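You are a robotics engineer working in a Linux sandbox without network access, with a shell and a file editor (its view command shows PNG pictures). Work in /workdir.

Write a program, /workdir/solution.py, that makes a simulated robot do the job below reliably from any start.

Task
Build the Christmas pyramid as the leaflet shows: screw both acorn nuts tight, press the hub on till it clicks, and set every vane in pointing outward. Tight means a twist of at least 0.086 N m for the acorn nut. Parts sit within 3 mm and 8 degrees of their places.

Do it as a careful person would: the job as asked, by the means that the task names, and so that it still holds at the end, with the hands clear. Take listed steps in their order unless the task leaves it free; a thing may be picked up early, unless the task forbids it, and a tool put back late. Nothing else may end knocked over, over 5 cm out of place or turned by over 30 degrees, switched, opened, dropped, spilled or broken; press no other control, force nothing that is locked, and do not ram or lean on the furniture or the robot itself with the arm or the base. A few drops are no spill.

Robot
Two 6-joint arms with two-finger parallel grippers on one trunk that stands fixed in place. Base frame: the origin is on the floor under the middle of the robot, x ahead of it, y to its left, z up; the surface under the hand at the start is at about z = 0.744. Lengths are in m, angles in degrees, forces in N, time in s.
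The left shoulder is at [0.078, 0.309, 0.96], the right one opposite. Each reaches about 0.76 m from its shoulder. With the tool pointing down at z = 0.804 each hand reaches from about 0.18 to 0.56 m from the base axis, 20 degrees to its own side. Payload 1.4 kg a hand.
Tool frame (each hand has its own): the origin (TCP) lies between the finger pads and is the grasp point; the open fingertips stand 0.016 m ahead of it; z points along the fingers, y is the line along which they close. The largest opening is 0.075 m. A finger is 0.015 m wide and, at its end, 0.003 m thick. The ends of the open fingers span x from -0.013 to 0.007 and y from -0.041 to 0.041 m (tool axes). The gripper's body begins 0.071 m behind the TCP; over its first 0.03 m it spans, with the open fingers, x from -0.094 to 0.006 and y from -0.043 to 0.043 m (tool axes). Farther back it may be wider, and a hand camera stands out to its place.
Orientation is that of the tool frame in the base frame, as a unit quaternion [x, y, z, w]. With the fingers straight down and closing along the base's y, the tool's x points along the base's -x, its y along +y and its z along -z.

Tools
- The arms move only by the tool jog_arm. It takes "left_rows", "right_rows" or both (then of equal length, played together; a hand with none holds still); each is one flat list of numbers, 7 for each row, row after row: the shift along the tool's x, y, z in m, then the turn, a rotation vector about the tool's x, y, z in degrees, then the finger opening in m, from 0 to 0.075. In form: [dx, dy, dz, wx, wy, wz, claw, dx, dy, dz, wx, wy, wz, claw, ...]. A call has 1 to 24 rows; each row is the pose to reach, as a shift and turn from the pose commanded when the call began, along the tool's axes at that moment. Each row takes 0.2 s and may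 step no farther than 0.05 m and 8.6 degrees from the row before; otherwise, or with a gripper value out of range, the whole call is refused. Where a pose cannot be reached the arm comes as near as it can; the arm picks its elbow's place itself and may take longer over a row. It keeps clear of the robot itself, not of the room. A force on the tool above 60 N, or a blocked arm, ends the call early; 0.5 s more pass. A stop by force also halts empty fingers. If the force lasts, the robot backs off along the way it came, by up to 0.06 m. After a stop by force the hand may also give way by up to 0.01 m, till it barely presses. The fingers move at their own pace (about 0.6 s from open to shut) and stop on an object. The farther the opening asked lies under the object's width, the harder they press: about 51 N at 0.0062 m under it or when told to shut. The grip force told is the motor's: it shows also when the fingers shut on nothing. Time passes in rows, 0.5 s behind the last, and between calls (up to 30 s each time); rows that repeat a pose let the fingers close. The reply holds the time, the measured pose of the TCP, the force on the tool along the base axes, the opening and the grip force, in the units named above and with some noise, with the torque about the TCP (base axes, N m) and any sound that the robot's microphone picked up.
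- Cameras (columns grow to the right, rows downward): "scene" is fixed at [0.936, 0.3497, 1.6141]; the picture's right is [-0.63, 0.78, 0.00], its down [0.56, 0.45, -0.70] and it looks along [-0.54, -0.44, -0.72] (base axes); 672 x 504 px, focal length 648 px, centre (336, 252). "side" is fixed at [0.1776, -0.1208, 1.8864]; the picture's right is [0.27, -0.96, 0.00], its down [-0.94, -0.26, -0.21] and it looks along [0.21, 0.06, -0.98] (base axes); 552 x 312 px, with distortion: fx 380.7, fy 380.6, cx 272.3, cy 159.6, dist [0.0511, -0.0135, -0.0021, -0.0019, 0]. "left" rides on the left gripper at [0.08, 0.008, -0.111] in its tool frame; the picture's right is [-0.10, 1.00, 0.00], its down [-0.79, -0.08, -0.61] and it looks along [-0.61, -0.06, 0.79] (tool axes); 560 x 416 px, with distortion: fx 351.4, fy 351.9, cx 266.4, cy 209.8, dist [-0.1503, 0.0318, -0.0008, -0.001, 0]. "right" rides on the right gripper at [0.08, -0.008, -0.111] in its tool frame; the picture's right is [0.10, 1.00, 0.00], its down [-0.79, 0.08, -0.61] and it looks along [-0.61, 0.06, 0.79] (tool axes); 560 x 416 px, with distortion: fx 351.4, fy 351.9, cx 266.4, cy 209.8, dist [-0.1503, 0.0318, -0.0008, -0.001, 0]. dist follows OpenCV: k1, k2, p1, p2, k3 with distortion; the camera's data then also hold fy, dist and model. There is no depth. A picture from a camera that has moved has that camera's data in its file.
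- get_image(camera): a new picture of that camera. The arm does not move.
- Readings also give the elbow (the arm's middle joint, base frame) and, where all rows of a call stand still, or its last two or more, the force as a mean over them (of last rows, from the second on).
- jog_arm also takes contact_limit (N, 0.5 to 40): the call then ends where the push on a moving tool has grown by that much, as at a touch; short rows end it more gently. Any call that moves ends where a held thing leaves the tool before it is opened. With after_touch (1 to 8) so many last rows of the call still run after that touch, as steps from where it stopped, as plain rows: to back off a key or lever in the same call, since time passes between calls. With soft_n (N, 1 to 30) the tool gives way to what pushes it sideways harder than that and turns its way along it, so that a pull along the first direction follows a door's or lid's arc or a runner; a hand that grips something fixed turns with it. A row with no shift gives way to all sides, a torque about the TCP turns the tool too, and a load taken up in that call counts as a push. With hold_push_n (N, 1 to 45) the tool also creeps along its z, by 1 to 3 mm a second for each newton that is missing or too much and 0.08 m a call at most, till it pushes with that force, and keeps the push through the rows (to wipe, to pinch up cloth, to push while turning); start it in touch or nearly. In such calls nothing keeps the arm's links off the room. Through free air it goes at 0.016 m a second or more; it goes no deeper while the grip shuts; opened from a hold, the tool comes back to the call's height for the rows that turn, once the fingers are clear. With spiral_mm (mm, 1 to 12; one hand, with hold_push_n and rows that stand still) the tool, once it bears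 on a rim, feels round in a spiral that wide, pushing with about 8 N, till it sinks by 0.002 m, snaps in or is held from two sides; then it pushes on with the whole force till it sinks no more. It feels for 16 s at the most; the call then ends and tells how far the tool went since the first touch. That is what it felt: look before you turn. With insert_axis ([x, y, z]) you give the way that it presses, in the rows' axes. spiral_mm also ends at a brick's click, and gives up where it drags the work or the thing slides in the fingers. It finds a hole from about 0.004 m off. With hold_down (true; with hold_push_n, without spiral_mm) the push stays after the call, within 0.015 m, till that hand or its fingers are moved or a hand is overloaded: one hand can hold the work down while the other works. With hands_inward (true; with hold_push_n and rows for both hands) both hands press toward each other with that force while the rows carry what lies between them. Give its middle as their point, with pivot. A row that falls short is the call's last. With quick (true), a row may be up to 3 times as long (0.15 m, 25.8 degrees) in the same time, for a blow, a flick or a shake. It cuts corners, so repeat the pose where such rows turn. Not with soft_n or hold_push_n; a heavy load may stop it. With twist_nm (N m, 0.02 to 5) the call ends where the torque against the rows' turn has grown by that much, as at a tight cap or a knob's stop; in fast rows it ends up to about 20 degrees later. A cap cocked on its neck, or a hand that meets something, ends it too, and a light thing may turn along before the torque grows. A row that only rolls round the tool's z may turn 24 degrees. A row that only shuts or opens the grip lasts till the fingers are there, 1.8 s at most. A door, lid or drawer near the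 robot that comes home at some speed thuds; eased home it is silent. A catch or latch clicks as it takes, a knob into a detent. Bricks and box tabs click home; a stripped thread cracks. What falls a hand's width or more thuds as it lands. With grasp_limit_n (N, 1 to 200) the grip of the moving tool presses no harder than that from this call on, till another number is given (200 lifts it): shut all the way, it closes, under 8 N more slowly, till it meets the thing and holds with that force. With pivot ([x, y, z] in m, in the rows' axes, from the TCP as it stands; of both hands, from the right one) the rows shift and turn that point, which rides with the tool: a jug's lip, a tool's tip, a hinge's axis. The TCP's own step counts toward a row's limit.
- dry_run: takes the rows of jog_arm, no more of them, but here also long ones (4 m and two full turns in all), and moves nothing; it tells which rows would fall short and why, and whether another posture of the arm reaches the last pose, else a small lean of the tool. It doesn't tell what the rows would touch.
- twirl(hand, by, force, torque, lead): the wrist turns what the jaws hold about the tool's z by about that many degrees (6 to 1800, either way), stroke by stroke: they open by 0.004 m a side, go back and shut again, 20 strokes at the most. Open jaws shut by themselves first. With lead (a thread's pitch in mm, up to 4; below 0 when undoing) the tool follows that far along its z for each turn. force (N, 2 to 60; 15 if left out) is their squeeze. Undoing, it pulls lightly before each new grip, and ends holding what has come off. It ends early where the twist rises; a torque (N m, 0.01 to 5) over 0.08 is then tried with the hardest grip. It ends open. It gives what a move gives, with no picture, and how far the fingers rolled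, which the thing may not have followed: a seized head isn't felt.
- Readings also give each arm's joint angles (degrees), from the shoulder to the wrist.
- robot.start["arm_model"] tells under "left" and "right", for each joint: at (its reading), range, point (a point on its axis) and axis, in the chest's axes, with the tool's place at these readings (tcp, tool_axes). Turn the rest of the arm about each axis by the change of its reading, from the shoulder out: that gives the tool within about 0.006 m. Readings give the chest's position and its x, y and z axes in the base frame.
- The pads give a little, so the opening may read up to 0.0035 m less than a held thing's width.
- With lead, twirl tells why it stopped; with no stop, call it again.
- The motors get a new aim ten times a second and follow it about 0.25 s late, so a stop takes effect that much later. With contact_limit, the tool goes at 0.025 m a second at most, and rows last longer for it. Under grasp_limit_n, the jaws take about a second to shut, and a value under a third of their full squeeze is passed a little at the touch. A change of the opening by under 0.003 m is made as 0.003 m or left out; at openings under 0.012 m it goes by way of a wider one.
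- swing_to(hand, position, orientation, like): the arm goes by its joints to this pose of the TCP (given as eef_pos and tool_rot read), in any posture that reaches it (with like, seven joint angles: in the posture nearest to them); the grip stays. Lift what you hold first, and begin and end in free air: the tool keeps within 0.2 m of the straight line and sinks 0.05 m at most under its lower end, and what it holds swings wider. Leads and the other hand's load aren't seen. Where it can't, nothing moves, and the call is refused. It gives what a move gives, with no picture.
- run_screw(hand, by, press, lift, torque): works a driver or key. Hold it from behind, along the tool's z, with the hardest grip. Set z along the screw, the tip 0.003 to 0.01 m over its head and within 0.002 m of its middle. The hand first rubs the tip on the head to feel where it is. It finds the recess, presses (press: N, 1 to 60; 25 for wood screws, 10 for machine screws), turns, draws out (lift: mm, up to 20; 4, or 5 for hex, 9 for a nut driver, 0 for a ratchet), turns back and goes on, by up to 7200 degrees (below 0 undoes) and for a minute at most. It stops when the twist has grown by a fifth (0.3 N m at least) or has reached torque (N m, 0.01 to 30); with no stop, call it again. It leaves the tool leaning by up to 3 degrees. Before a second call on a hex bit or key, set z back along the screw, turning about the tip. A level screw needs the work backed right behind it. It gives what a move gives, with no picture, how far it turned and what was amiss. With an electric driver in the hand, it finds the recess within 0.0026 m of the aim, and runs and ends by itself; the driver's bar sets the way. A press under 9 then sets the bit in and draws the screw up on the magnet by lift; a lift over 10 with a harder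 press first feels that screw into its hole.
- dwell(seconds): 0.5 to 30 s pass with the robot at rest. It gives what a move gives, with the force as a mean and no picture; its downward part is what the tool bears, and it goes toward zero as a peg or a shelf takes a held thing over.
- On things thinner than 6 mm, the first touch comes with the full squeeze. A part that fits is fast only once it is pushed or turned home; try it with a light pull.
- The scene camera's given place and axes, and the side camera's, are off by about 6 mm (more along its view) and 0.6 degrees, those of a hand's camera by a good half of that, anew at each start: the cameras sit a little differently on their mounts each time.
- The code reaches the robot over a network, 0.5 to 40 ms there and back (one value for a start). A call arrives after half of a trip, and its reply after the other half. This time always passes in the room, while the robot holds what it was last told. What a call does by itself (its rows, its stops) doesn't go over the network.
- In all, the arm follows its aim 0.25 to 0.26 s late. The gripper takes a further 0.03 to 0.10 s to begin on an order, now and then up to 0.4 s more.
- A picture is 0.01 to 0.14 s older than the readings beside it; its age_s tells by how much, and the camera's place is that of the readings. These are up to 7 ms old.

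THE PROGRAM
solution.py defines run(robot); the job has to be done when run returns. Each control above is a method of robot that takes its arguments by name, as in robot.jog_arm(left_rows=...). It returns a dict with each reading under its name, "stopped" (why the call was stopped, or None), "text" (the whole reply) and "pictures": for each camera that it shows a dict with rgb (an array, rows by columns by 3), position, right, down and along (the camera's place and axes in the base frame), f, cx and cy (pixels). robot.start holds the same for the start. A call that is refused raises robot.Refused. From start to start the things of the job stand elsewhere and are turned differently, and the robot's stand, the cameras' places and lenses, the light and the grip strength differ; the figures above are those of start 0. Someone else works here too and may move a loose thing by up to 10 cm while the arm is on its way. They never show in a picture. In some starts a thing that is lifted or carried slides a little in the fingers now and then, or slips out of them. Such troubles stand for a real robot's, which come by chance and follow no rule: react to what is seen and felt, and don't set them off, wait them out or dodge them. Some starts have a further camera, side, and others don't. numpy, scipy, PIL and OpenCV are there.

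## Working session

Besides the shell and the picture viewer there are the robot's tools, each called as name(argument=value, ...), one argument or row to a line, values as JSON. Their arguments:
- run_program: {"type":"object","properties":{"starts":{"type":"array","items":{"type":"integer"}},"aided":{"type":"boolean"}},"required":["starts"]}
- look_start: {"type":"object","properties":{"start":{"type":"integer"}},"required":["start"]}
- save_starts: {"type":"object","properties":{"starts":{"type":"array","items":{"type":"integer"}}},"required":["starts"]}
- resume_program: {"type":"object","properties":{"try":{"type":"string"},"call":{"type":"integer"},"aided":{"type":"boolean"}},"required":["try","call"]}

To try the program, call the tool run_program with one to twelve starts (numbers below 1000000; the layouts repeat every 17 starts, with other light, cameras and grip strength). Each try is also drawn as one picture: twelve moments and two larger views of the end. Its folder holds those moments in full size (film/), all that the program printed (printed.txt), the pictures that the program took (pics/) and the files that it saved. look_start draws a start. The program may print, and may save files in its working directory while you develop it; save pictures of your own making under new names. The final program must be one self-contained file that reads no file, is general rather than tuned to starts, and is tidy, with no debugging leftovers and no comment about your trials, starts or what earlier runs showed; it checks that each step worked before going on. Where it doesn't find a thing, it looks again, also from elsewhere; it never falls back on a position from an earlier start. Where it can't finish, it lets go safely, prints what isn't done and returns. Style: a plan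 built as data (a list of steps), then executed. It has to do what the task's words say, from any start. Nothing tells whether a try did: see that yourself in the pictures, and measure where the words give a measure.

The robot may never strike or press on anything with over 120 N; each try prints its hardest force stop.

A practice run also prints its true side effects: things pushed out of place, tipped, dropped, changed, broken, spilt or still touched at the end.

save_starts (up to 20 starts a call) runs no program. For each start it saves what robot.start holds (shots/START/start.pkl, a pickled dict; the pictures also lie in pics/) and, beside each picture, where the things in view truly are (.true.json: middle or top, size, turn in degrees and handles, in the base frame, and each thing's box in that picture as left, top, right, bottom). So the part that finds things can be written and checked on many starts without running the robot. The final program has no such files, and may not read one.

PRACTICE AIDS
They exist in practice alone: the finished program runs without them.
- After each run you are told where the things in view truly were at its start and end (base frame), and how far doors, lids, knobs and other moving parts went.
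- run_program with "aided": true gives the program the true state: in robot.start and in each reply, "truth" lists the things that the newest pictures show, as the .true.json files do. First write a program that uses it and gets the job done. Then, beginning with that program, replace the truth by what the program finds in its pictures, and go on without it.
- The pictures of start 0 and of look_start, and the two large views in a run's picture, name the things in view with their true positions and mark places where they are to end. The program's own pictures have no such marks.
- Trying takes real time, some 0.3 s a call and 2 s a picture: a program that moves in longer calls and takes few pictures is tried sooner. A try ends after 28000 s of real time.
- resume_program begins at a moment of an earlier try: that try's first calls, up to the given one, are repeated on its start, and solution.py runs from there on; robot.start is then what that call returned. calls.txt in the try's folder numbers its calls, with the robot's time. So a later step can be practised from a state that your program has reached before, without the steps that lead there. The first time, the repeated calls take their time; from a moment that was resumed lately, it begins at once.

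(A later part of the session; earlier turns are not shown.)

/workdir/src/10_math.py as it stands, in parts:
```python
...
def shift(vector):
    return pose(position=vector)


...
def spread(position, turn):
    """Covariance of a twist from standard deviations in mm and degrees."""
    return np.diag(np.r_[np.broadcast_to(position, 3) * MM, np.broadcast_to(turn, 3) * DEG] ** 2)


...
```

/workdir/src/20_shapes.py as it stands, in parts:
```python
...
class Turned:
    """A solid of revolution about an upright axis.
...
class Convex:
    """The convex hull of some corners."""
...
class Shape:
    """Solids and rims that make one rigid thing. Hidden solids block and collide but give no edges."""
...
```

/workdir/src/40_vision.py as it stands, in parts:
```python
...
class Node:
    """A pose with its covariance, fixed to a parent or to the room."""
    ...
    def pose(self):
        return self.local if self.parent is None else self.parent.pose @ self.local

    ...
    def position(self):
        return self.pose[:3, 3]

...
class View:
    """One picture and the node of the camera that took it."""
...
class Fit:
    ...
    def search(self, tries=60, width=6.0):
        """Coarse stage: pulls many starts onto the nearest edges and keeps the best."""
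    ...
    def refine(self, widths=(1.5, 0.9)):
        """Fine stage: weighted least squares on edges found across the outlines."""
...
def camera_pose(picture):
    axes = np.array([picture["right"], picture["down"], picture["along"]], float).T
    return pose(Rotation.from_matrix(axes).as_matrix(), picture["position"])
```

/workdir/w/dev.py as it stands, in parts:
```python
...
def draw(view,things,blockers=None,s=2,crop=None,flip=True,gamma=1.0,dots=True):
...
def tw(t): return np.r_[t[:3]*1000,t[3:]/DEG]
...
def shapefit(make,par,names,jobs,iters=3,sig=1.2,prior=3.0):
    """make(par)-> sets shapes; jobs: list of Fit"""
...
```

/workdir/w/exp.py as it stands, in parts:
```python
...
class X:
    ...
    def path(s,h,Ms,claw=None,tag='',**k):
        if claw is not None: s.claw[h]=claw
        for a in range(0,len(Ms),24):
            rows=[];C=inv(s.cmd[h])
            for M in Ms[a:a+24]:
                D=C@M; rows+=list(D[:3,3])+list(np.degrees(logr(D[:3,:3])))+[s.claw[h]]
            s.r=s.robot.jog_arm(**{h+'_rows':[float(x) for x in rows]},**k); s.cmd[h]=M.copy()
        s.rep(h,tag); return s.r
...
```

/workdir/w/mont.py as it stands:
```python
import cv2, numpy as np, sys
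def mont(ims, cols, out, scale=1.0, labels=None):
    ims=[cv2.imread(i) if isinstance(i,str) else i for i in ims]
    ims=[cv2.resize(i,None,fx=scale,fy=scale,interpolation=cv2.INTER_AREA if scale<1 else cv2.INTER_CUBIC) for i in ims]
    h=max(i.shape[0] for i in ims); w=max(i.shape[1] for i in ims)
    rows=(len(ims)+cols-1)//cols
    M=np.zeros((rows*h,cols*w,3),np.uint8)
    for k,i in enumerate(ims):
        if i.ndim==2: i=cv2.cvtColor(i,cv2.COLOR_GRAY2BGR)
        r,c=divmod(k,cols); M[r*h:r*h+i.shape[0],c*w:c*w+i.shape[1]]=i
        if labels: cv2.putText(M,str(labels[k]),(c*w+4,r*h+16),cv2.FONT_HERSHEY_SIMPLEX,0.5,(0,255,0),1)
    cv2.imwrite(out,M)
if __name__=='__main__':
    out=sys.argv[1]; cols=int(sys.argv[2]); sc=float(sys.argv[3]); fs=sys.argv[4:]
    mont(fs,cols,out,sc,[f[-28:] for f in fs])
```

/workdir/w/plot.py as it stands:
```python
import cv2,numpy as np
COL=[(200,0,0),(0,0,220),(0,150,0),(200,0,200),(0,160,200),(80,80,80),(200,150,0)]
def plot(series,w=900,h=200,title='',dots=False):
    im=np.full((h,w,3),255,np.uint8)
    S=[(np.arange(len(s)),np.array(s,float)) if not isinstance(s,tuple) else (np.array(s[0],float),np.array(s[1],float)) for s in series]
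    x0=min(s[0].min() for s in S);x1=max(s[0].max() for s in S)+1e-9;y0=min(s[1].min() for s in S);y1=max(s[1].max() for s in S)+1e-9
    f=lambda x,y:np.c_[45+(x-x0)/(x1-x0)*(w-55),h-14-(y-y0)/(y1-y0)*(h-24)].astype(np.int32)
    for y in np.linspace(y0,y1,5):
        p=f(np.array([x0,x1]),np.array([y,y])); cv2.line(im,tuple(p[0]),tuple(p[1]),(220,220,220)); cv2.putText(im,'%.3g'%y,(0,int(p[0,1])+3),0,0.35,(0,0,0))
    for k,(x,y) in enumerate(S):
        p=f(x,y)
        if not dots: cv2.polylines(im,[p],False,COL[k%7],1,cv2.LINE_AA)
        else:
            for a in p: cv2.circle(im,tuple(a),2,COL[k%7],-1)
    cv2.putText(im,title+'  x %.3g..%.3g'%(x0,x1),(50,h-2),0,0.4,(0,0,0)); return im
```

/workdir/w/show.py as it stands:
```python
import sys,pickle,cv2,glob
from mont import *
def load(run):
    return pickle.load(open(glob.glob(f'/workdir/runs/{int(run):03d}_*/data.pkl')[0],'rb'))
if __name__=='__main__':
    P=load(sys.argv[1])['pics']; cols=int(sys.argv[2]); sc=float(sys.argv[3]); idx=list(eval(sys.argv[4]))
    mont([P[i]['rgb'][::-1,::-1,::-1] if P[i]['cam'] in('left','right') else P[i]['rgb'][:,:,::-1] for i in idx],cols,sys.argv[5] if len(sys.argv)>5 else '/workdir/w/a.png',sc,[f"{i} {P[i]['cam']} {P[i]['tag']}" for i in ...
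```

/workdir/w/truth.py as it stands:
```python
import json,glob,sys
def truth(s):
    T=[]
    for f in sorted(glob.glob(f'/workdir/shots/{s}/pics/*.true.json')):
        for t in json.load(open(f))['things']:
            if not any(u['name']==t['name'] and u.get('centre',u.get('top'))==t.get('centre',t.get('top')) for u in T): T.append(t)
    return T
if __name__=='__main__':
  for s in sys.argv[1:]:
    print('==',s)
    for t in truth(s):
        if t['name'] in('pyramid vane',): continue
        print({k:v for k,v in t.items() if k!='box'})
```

```bash
cd /workdir; df -h . | tail -1; ls -la --time-style=full-iso runs/008_*/{solution.py,data.pkl}; python3 - <<'E'
s=open('w/show.py').read()
s=s.replace("""    return pickle.load(open(glob.glob(f'/workdir/runs/{int(run):03d}_*/data.pkl')[0],'rb'))""","""    a=(str(run)+'.*').split('.')
    return pickle.load(open(glob.glob(f'/workdir/runs/{int(a[0]):03d}_start{a[1]}/data.pkl')[0],'rb'))""")
open('w/show.py','w').write(s)
E
python3 w/show.py 8.6 4 0.9 "list(range(74,88,2))+[81]"
```

```text
/dev/vda        252G  1.9G   80G   3% /
-rw-r--r-- 1 agent agent 62222588 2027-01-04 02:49:40.101719308 +0000 runs/008_start22/data.pkl
-rw-r--r-- 1 agent agent     2046 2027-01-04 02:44:30.976877366 +0000 runs/008_start22/solution.py
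-rw-r--r-- 1 agent agent 62222469 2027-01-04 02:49:36.121719162 +0000 runs/008_start6/data.pkl
-rw-r--r-- 1 agent agent     2046 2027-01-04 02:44:30.773915409 +0000 runs/008_start6/solution.py
-rw-r--r-- 1 agent agent 62222707 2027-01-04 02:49:36.921719192 +0000 runs/008_start9/data.pkl
-rw-r--r-- 1 agent agent     2046 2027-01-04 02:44:31.159592046 +0000 runs/008_start9/solution.py
```

View /workdir/w/a.png

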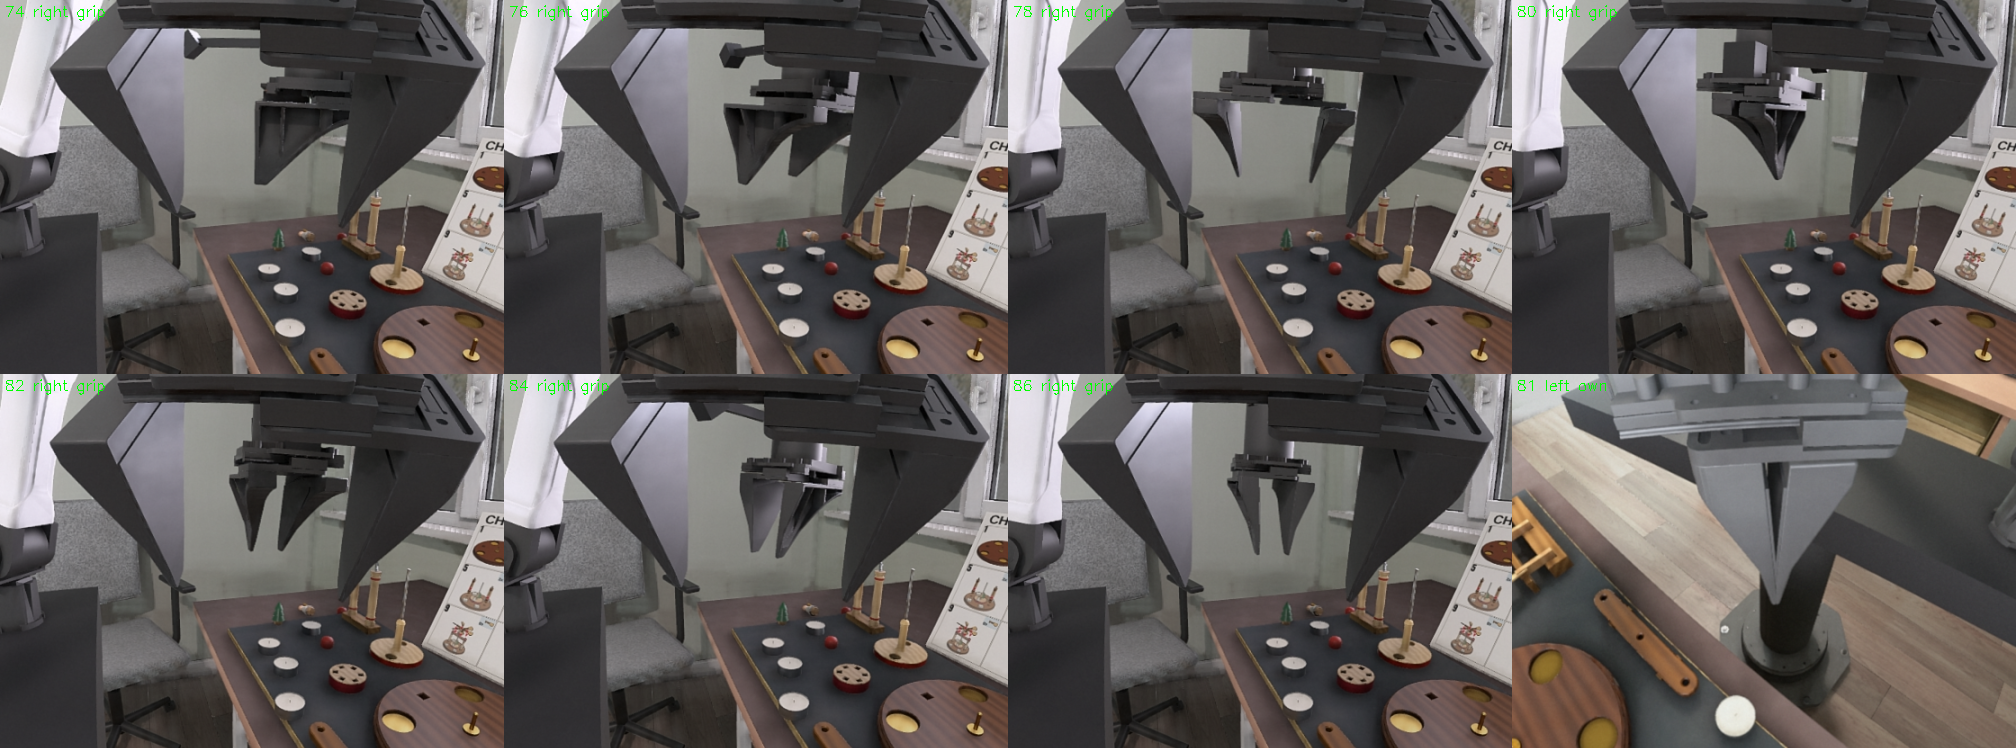

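```bash
cd /workdir; cat > w/pm.py <<'E'
from dev import *
from truth import truth
import os
par=dict(bx=0,H=24,R=108.7,cx=66.2,cy=51.7,cr=20.2,sq=75,sh=6.25,wr=9,wh=3,pr=2.4,ph=23.5,R2=110,z2=2,R3=112,z3=7,z4=12,
 x0=-186,x1=142,y0=-400,y1=396,
 w0=-160,w1=-132,wy0=-165,wy1=-355,wz=21,t0=-108,t1=-100.5,tz=21.5,
 s0=73,s1=103,sy0=283,sy1=377,sz=14,
 vx=-146,vz=21.5,v0=-3.5,vl=48.5,vw=3.5,vh=12,u0=37,b0=7.5,u1=84.5,b1=22.5,u2=94,b2=14,u3=97.5,ba=35,bt=1,bz=6,
 pa=3.5,pb=6.5,pw=7.5,pc=10,pd=14,pe=10,pf=19,pg=8,pk=8.3,PL=112,ST=18,sr=3,
 bw=12.3,bh=75,br=4.8,bm=4.7,
 ch=10,cb=1,ho=30,hr=9.7,c1=8,c2=6.5,cz=56,cz2=60,c3=7.8,sp=2.5,
 HR=27,HH=18,hz=16,hs=18,hq=3.9,nr=12,nz=12,nh=21,n1=10,n2=6)
if os.path.exists('/workdir/w/par.json'): par.update(json.load(open('/workdir/w/par.json')))
def shapes(p):
    globals().update({'_'+k:v for k,v in p.items()}); S={}
    b=Shape([Turned([(_wr,_H),(_wr,_H+_wh,1),(_pr,_H+_wh),(_pr,_H+_ph)],(_bx,0))],
      [Rim((_bx,0,_H),_R)]+[Rim((_bx+a*_cx,b*_cy,_H),_cr) for a in(-1,1) for b in(-1,1)]+[Rim((_bx,a*_sq,_H),_sh,0) for a in(-1,1)],[Turned([(_R,0),(_R,_H)],(_bx,0))])
    S['base']=b
    S['board']=Shape([box((_x0,_x1),(_y0,_y1),(-12,0))])
    S['rack']=Shape([box((_w0,_w1),(_wy1,_wy0),(0,_wz)),box((_t0,_t1),(_wy1,_wy0),(0,_tz))])
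    S['stand']=Shape([box((_s0,_s1),(_sy0,_sy1),(0,_sz))])
    c,s=np.cos(_ba*DEG),np.sin(_ba*DEG)
    S['vane']=Shape([box((_vx+_v0,_vx+_vl),(-_vw,_vw),(_vz,_vz+_vh)),Convex([(_vx+u,k*v*c-t*s,_vz+_bz+k*v*s+t*c) for u,v in((_u0,_b0),(_u1,_b1),(_u2,_b2),(_u3,0)) for k in(-1,1) for t in(-_bt,_bt)],crease=100)])
    end=[(10.5,0),(10.5,_pa),(_pw,_pb),(_pe,_pc,1),(_pe,_pd,1),(_pg,_pf)]
    S['pillar']=Shape([Turned([(e[0],14+e[1])+e[2:] for e in end]+[(_pk,14+_PL/2)]+[(e[0],14+_PL-e[1])+e[2:] for e in end[:0:-1]]+[(10.5,14+_PL,1),(_sr,14+_PL),(_sr,14+_PL+_ST-1),(_sr-1,14+_PL+_ST)])])
    an=np.linspace(-np.pi/2,np.pi/2,7)
    S['beam']=Shape([Convex([(_bw*np.sin(a),k*(86.5-_bw+_bw*np.cos(a)),z) for a in an for k in(-1,1) for z in(0,10)])],[Rim((0,y,10),r) for y,r in((-_bh,_br),(0,_bm),(_bh,_br))])
    S['light']=Shape([Turned([(19,0),(19,16,1)])])
    S['carousel']=Shape([Turned([(46,_cb),(46,_ch,1),(_c1,_ch),(_c2,_ch+4),(_c2,_cz-3),(_c3,_cz),(4.5,_cz2),(_sp,_cz2),(_sp,157)])],[Rim((k*_ho,0,_ch),_hr) for k in(-1,1)])
    S['hub']=Shape([Turned([(_HR,0),(_HR,_hz,1),(_HR,_HH)])],[Rim((_hs*np.cos(a),_hs*np.sin(a),_HH),_hq,a) for a in np.arange(6)*np.pi/3])
    S['nut']=Shape([Turned([(_nr-.7,0),(_nr,1),(_nr,_nz),(_n1,_nz+.5*(_nh-_nz)),(_n2,_nz+.866*(_nh-_nz)),(2.5,_nh-.2),(0,_nh)])])
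    return S
ALL=[]
def mk(p):
    S=shapes(p)
    for n in ALL: n.shape=S[n.name]
def kitpose(T):
    g=lambda n:np.array([t['centre'] for t in T if n in t['name']])
    v=g('vane');p=g('pillar');b=g('beam'); u=p.mean(0)-v.mean(0); a=np.arctan2(u[1],u[0])-np.arctan2(0.59,0.112)
    R=rot(a*Z); return pose(R,np.vstack([v,p,b]).mean(0)-R@np.array([(-23.9*6+88*2-160)/9,(-260*6+660)/9,(25.7*6+73*2+13)/9])*MM)
def world(s,T=None):
    T=T or truth(s); K=Node(kitpose(T)); W=[]
    def add(name,p=(0,0,0)): W.append(Node(shift(np.array(p)*MM),parent=K,name=name))
    add('base');add('board');add('rack');add('rack',(150,0,0));add('stand');add('beam',(-160,0,8))
    for x in(0,150):
        for y in(-180,-260,-340): add('vane',(x,y,0))
    for y in(300,360): add('pillar',(88,y,0))
    for t in T:
        if t['tilt']==0 and abs(t['foot_top_z'][0]-K.position[2])<0.002:
            for nm in('light','carousel'):
                if nm in t['name']: W.append(Node(pose(rot(Z*(t['yaw']+90)*DEG),[*t['centre'][:2],K.position[2]]),name=nm))
    ALL.extend(W); mk(par); return K,W
def fingers(tool,w):
    o=[]
    for s in(-1,1):
        n=Node(shift([0,s*w/2,0]),parent=tool,shape=Shape([Convex([(x,s*y,z) for x,y,z in[(6,0,16),(-9,0,16),(6,3,16),(-9,3,16),(6,0,-60),(6,25,-60),(-80,0,-60),(-80,25,-60)]])])); n.margin=0.003; o.append(n)
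    o.append(Node(np.eye(4),parent=tool,shape=Shape([box((-94,6),(-60,60),(-100,-55))])))
    return o
def slim(v): v._nearest=None; v.smooth=None; v.rgb=v.rgb.astype(np.uint8)
def save(): json.dump(par,open('/workdir/w/par.json','w'))
E
cat > w/t4.py <<'E'
from pm import *
jobs=[]
for s in [s for s in range(34) if s!=27]:
    T=truth(s)
    if sum('vane' in t['name'] for t in T)<6: continue
    K,W=world(s); p=pickle.load(open(f'shots/{s}/start.pkl','rb'))['pictures']['scene']
    cam=Node(camera_pose(p),spread(6,.6)); v=View(p,cam)
    F=Fit([v],W,[cam],W).search(40,8).refine(); slim(v); jobs.append(F); 
    if s<8: print(s,F.count,round(F.quality,2),tw(F.roots@F.state))
nm='bx H R x0 x1 y0 y1 w0 w1 wy0 wy1 wz t0 t1 s0 s1 sy0 sy1'.split()
shapefit(mk,par,nm,jobs,3,3.0);shapefit(mk,par,nm+['cx','cy','sq','ho'],jobs,3,1.3)
save()
print(np.mean([tw(F.roots@F.state) for F in jobs],0),np.std([tw(F.roots@F.state) for F in jobs],0))
mont([draw(jobs[k].views[0],jobs[k].things,s=1.5) for k in(13,14)],2,'w/a.png')
E
time python3 w/t4.py
```

```text
0 1931 0.7 [ 4.96 -7.25  8.42  0.19  0.26 -0.04]
1 1760 0.74 [-0.82  4.72  1.94 -0.22  0.26 -0.54]
2 1743 0.66 [-0.54 -2.68  0.26  0.29 -0.31 -0.  ]
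3 1976 0.69 [-4.55 -1.29 -0.73 -0.19 -0.3   0.06]
4 1725 0.71 [ 3.85 -4.37  7.06  0.34 -0.36 -0.11]
5 2258 0.62 [ 0.55 -3.46 -5.63 -0.33 -0.04 -0.14]
6 1979 0.7 [-11.13   0.96  -4.87   0.22   0.25  -0.29]
7 1741 0.68 [ 2.68  3.77  2.18  0.07  0.57 -0.1 ]
bx=-0.88(0.06,-0.19) H=14.03(0.07,-0.97) R=109.26(0.05,+0.22) x0=-180.11(0.08,+0.64) x1=137.89(0.06,-0.03) y0=-398.01(0.12,+0.18) y1=399.12(0.08,+0.05) w0=-157.93(0.08,+0.22) w1=-133.11(0.08,-0.29) wy0=-167.13(0.13,-0.23) wy1=-353.41(0.14,+0.06) wz=19.85(0.11,-0.08) t0=-104.47(0.08,+0.64) t1=-103.04(0.07,-0.64) s0=74.29(0.11,+0.23) s1=102.94(0.08,+0.03) sy0=286.33(0.16,+0.40) sy1=375.15(0.12,-0.14) q 0.718
bx=-1.06(0.06,-0.00) H=15.38(0.07,+0.20) R=108.97(0.05,-0.17) x0=-179.82(0.09,+0.02) x1=137.80(0.06,-0.01) y0=-398.28(0.12,-0.04) y1=399.31(0.09,+0.01) w0=-159.79(0.08,-0.01) w1=-131.46(0.08,+0.06) wy0=-165.53(0.13,+0.06) wy1=-354.55(0.14,-0.04) wz=20.34(0.11,+0.03) t0=-106.91(0.09,-0.09) t1=-105.33(0.08,-1.03) s0=72.79(0.11,-0.00) s1=103.94(0.08,+0.06) sy0=284.85(0.16,+0.01) sy1=375.84(0.12,-0.01) cx=65.87(0.09,-0.07) cy=51.43(0.09,-0.06) sq=73.88(0.21,+0.03) ho=31.21(0.15,+0.02) q 0.758
[ 0.45 -1.31 -2.01  0.14  0.01 -0.05] [5.29 4.45 5.12 0.33 0.38 0.42]
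real	0m55.817s
user	0m55.725s
sys	0m0.382s
```

View /workdir/w/a.png

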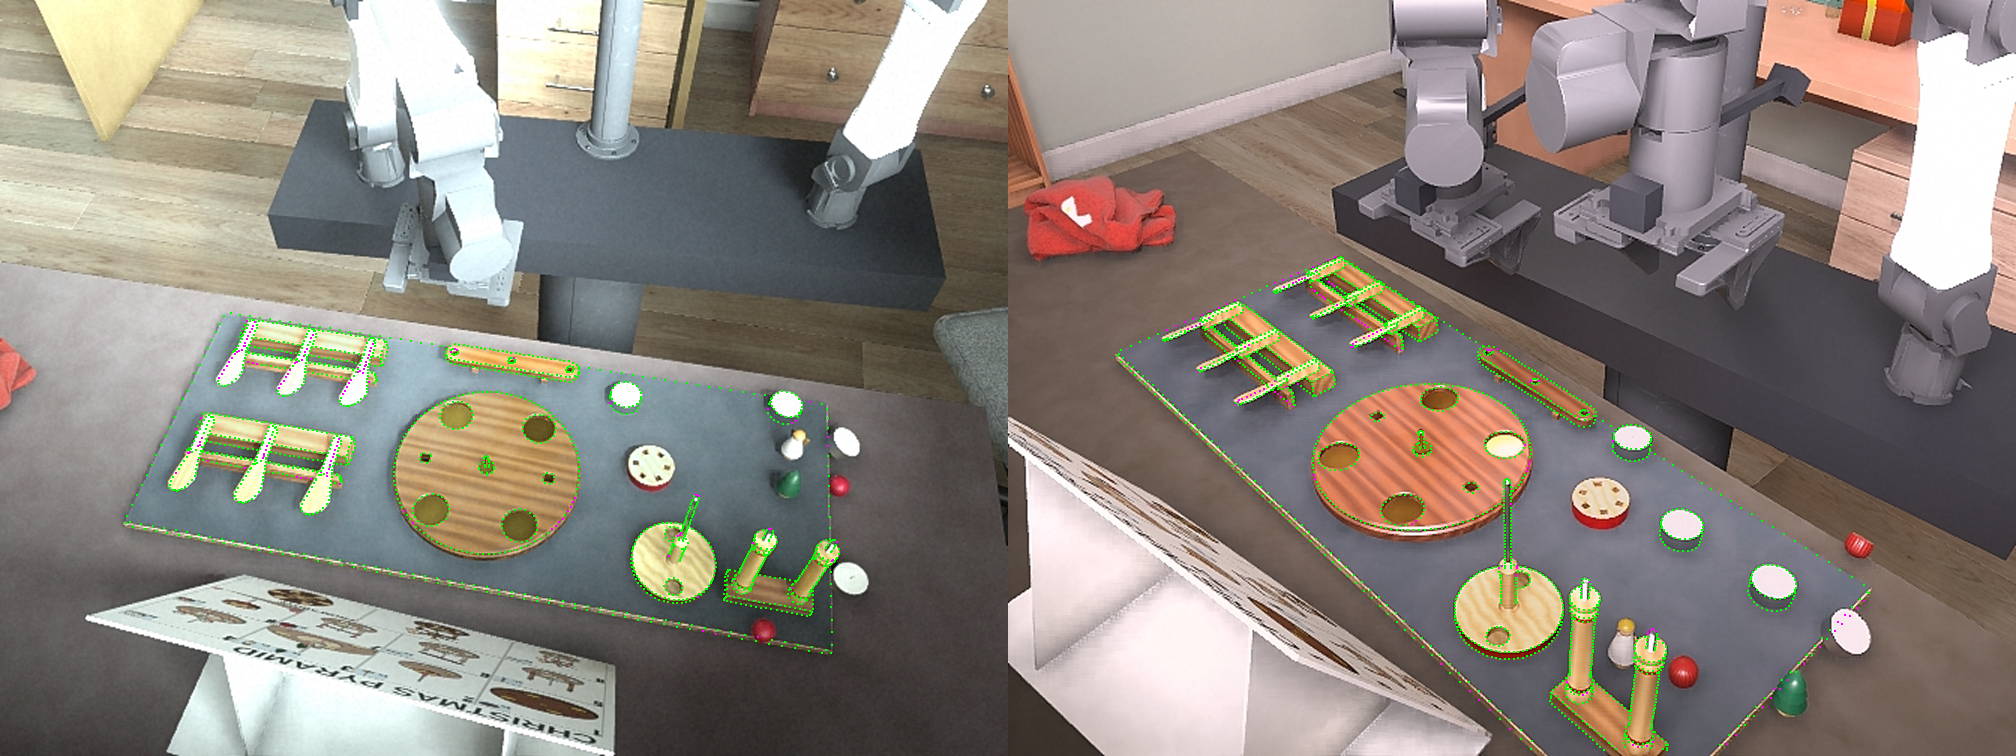

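```bash
cd /workdir && ls -la . src w runs && cat src/10_math.py src/20_shapes.py
```

```text
.:
total 36
drwxr-xr-x  8 agent agent 4096 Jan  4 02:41 .
drwxr-xr-x 22 root  root  4096 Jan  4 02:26 ..
drwxr-xr-x  2 agent agent 4096 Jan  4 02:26 pics
drwxr-xr-x 12 agent agent 4096 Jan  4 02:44 runs
drwxr-xr-x 35 agent agent 4096 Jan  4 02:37 shots
-rw-r--r--  1 agent agent 2046 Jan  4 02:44 solution.py
drwxr-xr-x  2 agent agent 4096 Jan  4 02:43 src
drwxr-xr-x  3 agent agent 4096 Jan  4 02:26 start0
drwxr-xr-x  3 agent agent 4096 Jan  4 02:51 w

runs:
total 48
drwxr-xr-x 12 agent agent 4096 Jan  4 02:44 .
drwxr-xr-x  8 agent agent 4096 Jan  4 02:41 ..
drwxr-xr-x  3 agent agent 4096 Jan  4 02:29 002_start5
drwxr-xr-x  4 agent agent 4096 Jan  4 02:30 003_start0
drwxr-xr-x  4 agent agent 4096 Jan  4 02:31 004_start0
drwxr-xr-x  4 agent agent 4096 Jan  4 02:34 005_start5
drwxr-xr-x  4 agent agent 4096 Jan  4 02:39 007_start0
drwxr-xr-x  4 agent agent 4096 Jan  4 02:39 007_start22
drwxr-xr-x  4 agent agent 4096 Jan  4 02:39 007_start5
drwxr-xr-x  4 agent agent 4096 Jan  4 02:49 008_start22
drwxr-xr-x  4 agent agent 4096 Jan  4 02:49 008_start6
drwxr-xr-x  4 agent agent 4096 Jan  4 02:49 008_start9

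src:
total 48
drwxr-xr-x 2 agent agent  4096 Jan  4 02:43 .
drwxr-xr-x 8 agent agent  4096 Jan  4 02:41 ..
-rw-r--r-- 1 agent agent  2889 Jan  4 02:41 10_math.py
-rw-r--r-- 1 agent agent  9215 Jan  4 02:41 20_shapes.py
-rw-r--r-- 1 agent agent  4159 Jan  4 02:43 30_arm.py
-rw-r--r-- 1 agent agent 14332 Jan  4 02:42 40_vision.py

w:
total 7112
drwxr-xr-x 3 agent agent    4096 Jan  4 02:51 .
drwxr-xr-x 8 agent agent    4096 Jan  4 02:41 ..
drwxr-xr-x 2 agent agent    4096 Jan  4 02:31 __pycache__
-rw-r--r-- 1 agent agent 2172304 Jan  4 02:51 a.png
-rw-r--r-- 1 agent agent  925892 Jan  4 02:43 b.png
-rw-r--r-- 1 agent agent 4091244 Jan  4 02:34 c.png
-rw-r--r-- 1 agent agent     386 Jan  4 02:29 cam0.py
-rw-r--r-- 1 agent agent    7088 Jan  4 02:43 cams5.pkl
-rw-r--r-- 1 agent agent    3581 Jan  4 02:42 dev.py
-rw-r--r-- 1 agent agent    2305 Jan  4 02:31 exp.py
-rw-r--r-- 1 agent agent    2158 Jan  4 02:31 kin.py
-rw-r--r-- 1 agent agent     852 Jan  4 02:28 mont.py
-rw-r--r-- 1 agent agent    1244 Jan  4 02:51 par.json
-rw-r--r-- 1 agent agent    1034 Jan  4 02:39 plot.py
-rw-r--r-- 1 agent agent    4111 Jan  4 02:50 pm.py
-rw-r--r-- 1 agent agent     556 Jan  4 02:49 show.py
-rw-r--r-- 1 agent agent    1641 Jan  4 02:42 t1.py
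-rw-r--r-- 1 agent agent    2975 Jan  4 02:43 t2.py
-rw-r--r-- 1 agent agent    1444 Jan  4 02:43 t3.py
-rw-r--r-- 1 agent agent     764 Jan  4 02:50 t4.py
-rw-r--r-- 1 agent agent     504 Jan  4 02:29 truth.py
-rw-r--r-- 1 agent agent     804 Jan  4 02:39 zoom.py
import itertools
from collections import namedtuple

import cv2
import numpy as np
from scipy.spatial import ConvexHull
from scipy.spatial.transform import Rotation

MM = 0.001
DEG = np.pi / 180
HANDS = ("left", "right")
X, Y, Z = np.eye(3)


# ---------------------------------------------------------------------------
# Poses: 4 x 4 matrices. Most helpers also take stacks of them.
# ---------------------------------------------------------------------------

def norm(v):
    return np.sqrt(np.sum(np.square(v), axis=-1))


def unit(v):
    v = np.asarray(v, float)
    return v / np.maximum(norm(v), 1e-12)[..., None]


def rot(vector):
    """Rotation matrix of a rotation vector."""
    return Rotation.from_rotvec(np.asarray(vector, float)).as_matrix()


def rotvec(matrix):
    return Rotation.from_matrix(matrix).as_rotvec()


def pose(rotation=np.eye(3), position=(0, 0, 0)):
    rotation, position = np.asarray(rotation), np.asarray(position)
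    result = np.zeros(np.broadcast_shapes(rotation.shape[:-2], position.shape[:-1]) + (4, 4))
    result[..., :3, :3] = rotation
    result[..., :3, 3] = position
    result[..., 3, 3] = 1
    return result


def shift(vector):
    return pose(position=vector)


def spin(angle):
    """Pose turned about z."""
    return pose(rot(np.multiply.outer(angle, Z)))


def inverse(m):
    back = np.swapaxes(m[..., :3, :3], -1, -2)
    return pose(back, -(back @ m[..., :3, 3:])[..., 0])


def apply(m, points):
    points = np.asarray(points, float)
    origin = m[..., :3, 3] if points.ndim == 1 else m[..., None, :3, 3]
    return points @ np.swapaxes(m[..., :3, :3], -1, -2) + origin


def nudged(m, twist):
    """m shifted by twist[:3] and turned about its own origin by twist[3:]."""
    return pose(rot(twist[..., 3:]) @ m[..., :3, :3], m[..., :3, 3] + twist[..., :3])


def difference(a, b):
    """The twist that nudges b onto a."""
    turn = rotvec(a[..., :3, :3] @ np.swapaxes(b[..., :3, :3], -1, -2))
    return np.concatenate([a[..., :3, 3] - b[..., :3, 3], turn], axis=-1)


def angle_between(a, b):
    return np.arccos(np.clip(np.sum(unit(a) * unit(b), axis=-1), -1, 1))


def heading(v):
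    return np.arctan2(v[..., 1], v[..., 0])


def wrapped(angle, period=2 * np.pi):
    return (angle + period / 2) % period - period / 2


def tilt_onto(a, b):
    """The smallest rotation that takes direction a to direction b."""
    axis = np.cross(a, b)
    return rot((unit(axis) if norm(axis) > 1e-9 else X) * angle_between(a, b))


def spread(position, turn):
    """Covariance of a twist from standard deviations in mm and degrees."""
    return np.diag(np.r_[np.broadcast_to(position, 3) * MM, np.broadcast_to(turn, 3) * DEG] ** 2)


def lever(offset):
    """Carries a twist over to an origin that lies at offset from its own."""
    result = np.eye(6)
    result[:3, 3:] = np.cross(np.eye(3), offset).T
    return result


# ---------------------------------------------------------------------------
# Solids. Each tells which edges a camera sees on it, which sight lines it
# blocks and how far points are from it. They are given in millimetres.
# ---------------------------------------------------------------------------

def points_along(starts, ends, step):
    """Evenly spaced points on segments, and the segment of each."""
    counts = np.maximum(np.round(norm(ends - starts) / step).astype(int), 1)
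    index = np.repeat(np.arange(len(counts)), counts)
    fraction = (np.arange(len(index)) - (np.cumsum(counts) - counts)[index] + 0.5) / counts[index]
    return starts[index] + (ends - starts)[index] * fraction[:, None], index


class Turned:
    """A solid of revolution about an upright axis.

    The profile runs from bottom to top in (radius, height) pairs; a third entry
    marks a ring that shows as a line even where it is not on the outline.
    """

    def __init__(self, profile, at=(0, 0), paint=None):
        self.paint = paint
        self.at = np.r_[at, 0] * MM
        self.r, self.z = np.array([p[:2] for p in profile], float).T * MM
        self.ring = np.array([len(p) > 2 for p in profile])
        walls = unit(np.c_[np.diff(self.z), -np.diff(self.r)])
        self.normals = np.vstack([[0, -1], walls, [0, 1]])
        around = np.linspace(0, 2 * np.pi, 16, endpoint=False)
        self.corners = self.on_rings(np.repeat(np.arange(len(self.r)), 16), np.tile(around, len(self.r)))

    def on_rings(self, index, angle):
        return self.at + np.c_[self.r[index] * np.cos(angle), self.r[index] * np.sin(angle), self.z[index]]

    def edges(self, eye, step):
        eye = eye - self.at
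        reach, bearing = np.hypot(*eye[:2]), heading(eye)
        counts = np.where(self.r > 0.3 * MM, np.maximum(2 * np.pi * self.r / step, 8), 0).astype(int)
        index = np.repeat(np.arange(len(counts)), counts)
        angle = 2 * np.pi * (np.arange(len(index)) - (np.cumsum(counts) - counts)[index]) / counts[index]
        sight = np.c_[reach * np.cos(angle) - self.r[index], eye[2] - self.z[index]]
        below = np.sum(sight * self.normals[index], axis=1) > 0
        above = np.sum(sight * self.normals[index + 1], axis=1) > 0
        keep = (below != above) | (below & self.ring[index])
        angle = angle[keep] + bearing
        points = [self.on_rings(index[keep], angle)]
        tangents = [np.c_[-np.sin(angle), np.cos(angle), np.zeros(len(angle))]]
        out, up = self.normals[1:-1].T
        cosine = (out * self.r[:-1] - up * (eye[2] - self.z[:-1])) / np.maximum(out * reach, 1e-9)
        length = np.hypot(np.diff(self.r), np.diff(self.z))
        walls = np.flatnonzero((np.abs(cosine) < 1) & (length > 0.4 * step))
        for side in (-1, 1):
            angle = bearing + side * np.arccos(cosine[walls])
            starts, ends = self.on_rings(walls, angle), self.on_rings(walls + 1, angle)
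            line, index = points_along(starts, ends, step)
            points.append(line)
            tangents.append(unit(ends - starts)[index])
        return np.vstack(points), np.vstack(tangents)

    def blocks(self, eye, points, grow):
        eye, ray = eye - self.at, points - eye
        walls = np.flatnonzero(np.diff(self.z) > 1e-6)
        z0, z1 = self.z[walls], self.z[walls + 1]
        slope = (self.r[walls + 1] - self.r[walls]) / (z1 - z0)
        rise = np.where(np.abs(ray[:, 2:]) < 1e-9, 1e-9, ray[:, 2:])
        ta, tb = (z0 - eye[2]) / rise, (z1 - eye[2]) / rise
        t0 = np.maximum(np.minimum(ta, tb), 0)
        t1 = np.minimum(np.maximum(ta, tb), 1 - 0.5 * MM / norm(ray)[:, None])
        r0, dr = self.r[walls] + grow + slope * (eye[2] - z0), slope * rise
        a = np.sum(ray[:, :2] ** 2, axis=1)[:, None] - dr ** 2
        b = (ray[:, :2] @ eye[:2])[:, None] - r0 * dr
        c = eye[:2] @ eye[:2] - r0 ** 2
        nearest = np.clip(-b / np.maximum(a, 1e-12), t0, t1)
        inside = np.minimum.reduce([(a * t + 2 * b) * t + c for t in (t0, t1, nearest)]) < 0
        return np.any(inside & (t0 < t1), axis=1)

    def distance(self, points):
        points = points - self.at
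        height = points[:, 2]
        radial = norm(points[:, :2]) - np.interp(height, self.z, self.r)
        axial = np.maximum(self.z[0] - height, height - self.z[-1])
        direct = np.where((radial > 0) & (axial > 0), np.hypot(radial, axial), np.maximum(radial, axial))
        out = np.maximum(norm(points[:, :2])[:, None] - self.r, 0)
        return np.minimum(direct, np.hypot(out, height[:, None] - self.z).min(axis=1))


class Convex:
    """The convex hull of some corners."""

    def __init__(self, corners, paint=None, crease=50):
        self.paint = paint
        self.corners = np.asarray(corners, float) * MM
        hull = ConvexHull(self.corners)
        _, distinct = np.unique(np.round(hull.equations, 5) + 0.0, axis=0, return_index=True)
        self.planes = hull.equations[distinct]
        found = {}
        for face, neighbours in enumerate(hull.neighbors):
            for other in neighbours:
                pair = hull.equations[[face, other], :3]
                if pair[0] @ pair[1] < 0.9999:
                    found[tuple(np.intersect1d(hull.simplices[face], hull.simplices[other]))] = pair
        self.ends = self.corners[np.array(sorted(found))]
        self.faces = np.array([found[key] for key in sorted(found)])
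        self.sharp = angle_between(self.faces[:, 0], self.faces[:, 1]) > crease * DEG

    def edges(self, eye, step):
        facing = np.einsum("efk,ek->ef", self.faces, eye - self.ends[:, 0]) > 0
        ends = self.ends[(facing[:, 0] != facing[:, 1]) | (facing[:, 0] & self.sharp)]
        ends = ends[norm(ends[:, 1] - ends[:, 0]) > 0.7 * step]
        points, index = points_along(ends[:, 0], ends[:, 1], step)
        return points, unit(ends[:, 1] - ends[:, 0])[index]

    def blocks(self, eye, points, grow):
        ray = points - eye
        speed = ray @ self.planes[:, :3].T
        speed[np.abs(speed) < 1e-12] = 1e-12
        t = (grow - self.planes[:, :3] @ eye - self.planes[:, 3]) / speed
        enter = np.where(speed < 0, t, 0).max(axis=1)
        leave = np.minimum(np.where(speed > 0, t, 1).min(axis=1), 1 - 0.5 * MM / norm(ray))
        return np.maximum(enter, 0) < leave

    def distance(self, points):
        return (points @ self.planes[:, :3].T + self.planes[:, 3]).max(axis=1)


def box(xs, ys, zs, paint=None):
    return Convex(list(itertools.product(xs, ys, zs)), paint)


class Rim:
    """The mouth of a hole in a face that looks up: round, or square with the given turn."""

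    def __init__(self, centre, radius, square=None):
        self.centre, self.radius, self.square = np.asarray(centre, float) * MM, radius * MM, square

    def edges(self, eye, step):
        if eye[2] - self.centre[2] < 0.12 * norm(eye - self.centre):
            return np.zeros((0, 3)), np.zeros((0, 3))
        if self.square is None:
            angle = np.linspace(0, 2 * np.pi, max(int(2 * np.pi * self.radius / step), 10), endpoint=False)
            out = np.c_[np.cos(angle), np.sin(angle), np.zeros(len(angle))]
            return self.centre + self.radius * out, np.cross(Z, out)
        angle = self.square + np.pi / 4 + np.arange(5) * np.pi / 2
        corners = self.centre + np.sqrt(2) * self.radius * np.c_[np.cos(angle), np.sin(angle), np.zeros(5)]
        points, index = points_along(corners[:-1], corners[1:], step)
        return points, unit(np.diff(corners, axis=0))[index]


class Shape:
    """Solids and rims that make one rigid thing. Hidden solids block and collide but give no edges."""

    def __init__(self, solids, rims=(), hidden=()):
        self.drawn = list(solids) + list(rims)
        self.solids = list(solids) + list(hidden)
        self.corners = np.vstack([solid.corners for solid in self.solids])
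        self.bounds = [(solid.corners.min(axis=0), solid.corners.max(axis=0)) for solid in self.solids]
        self.centre = (self.corners.min(axis=0) + self.corners.max(axis=0)) / 2
        self.radius = norm(self.corners - self.centre).max()

    def edges(self, eye, step):
        points, tangents = zip(*(item.edges(eye, step) for item in self.drawn))
        return np.vstack(points), np.vstack(tangents)

    def blocks(self, eye, points, grow):
        blocked = np.zeros(len(points), bool)
        rays = unit(points - eye)
        for solid, (low, high) in zip(self.solids, self.bounds):
            middle = (low + high) / 2 - eye
            near = middle @ middle - (rays @ middle) ** 2 < (norm(high - low) / 2 + abs(grow)) ** 2
            near &= ~blocked
            if near.any():
                blocked[near] = solid.blocks(eye, points[near], grow)
        return blocked

    def distance(self, points, limit):
        """Distance of points from the shape, exact only below limit."""
        result = np.full(len(points), limit)
        for solid, (low, high) in zip(self.solids, self.bounds):
            near = np.flatnonzero(np.all((points > low - limit) & (points < high + limit), axis=1))
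            if len(near):
                result[near] = np.minimum(result[near], solid.distance(points[near]))
        return result
```

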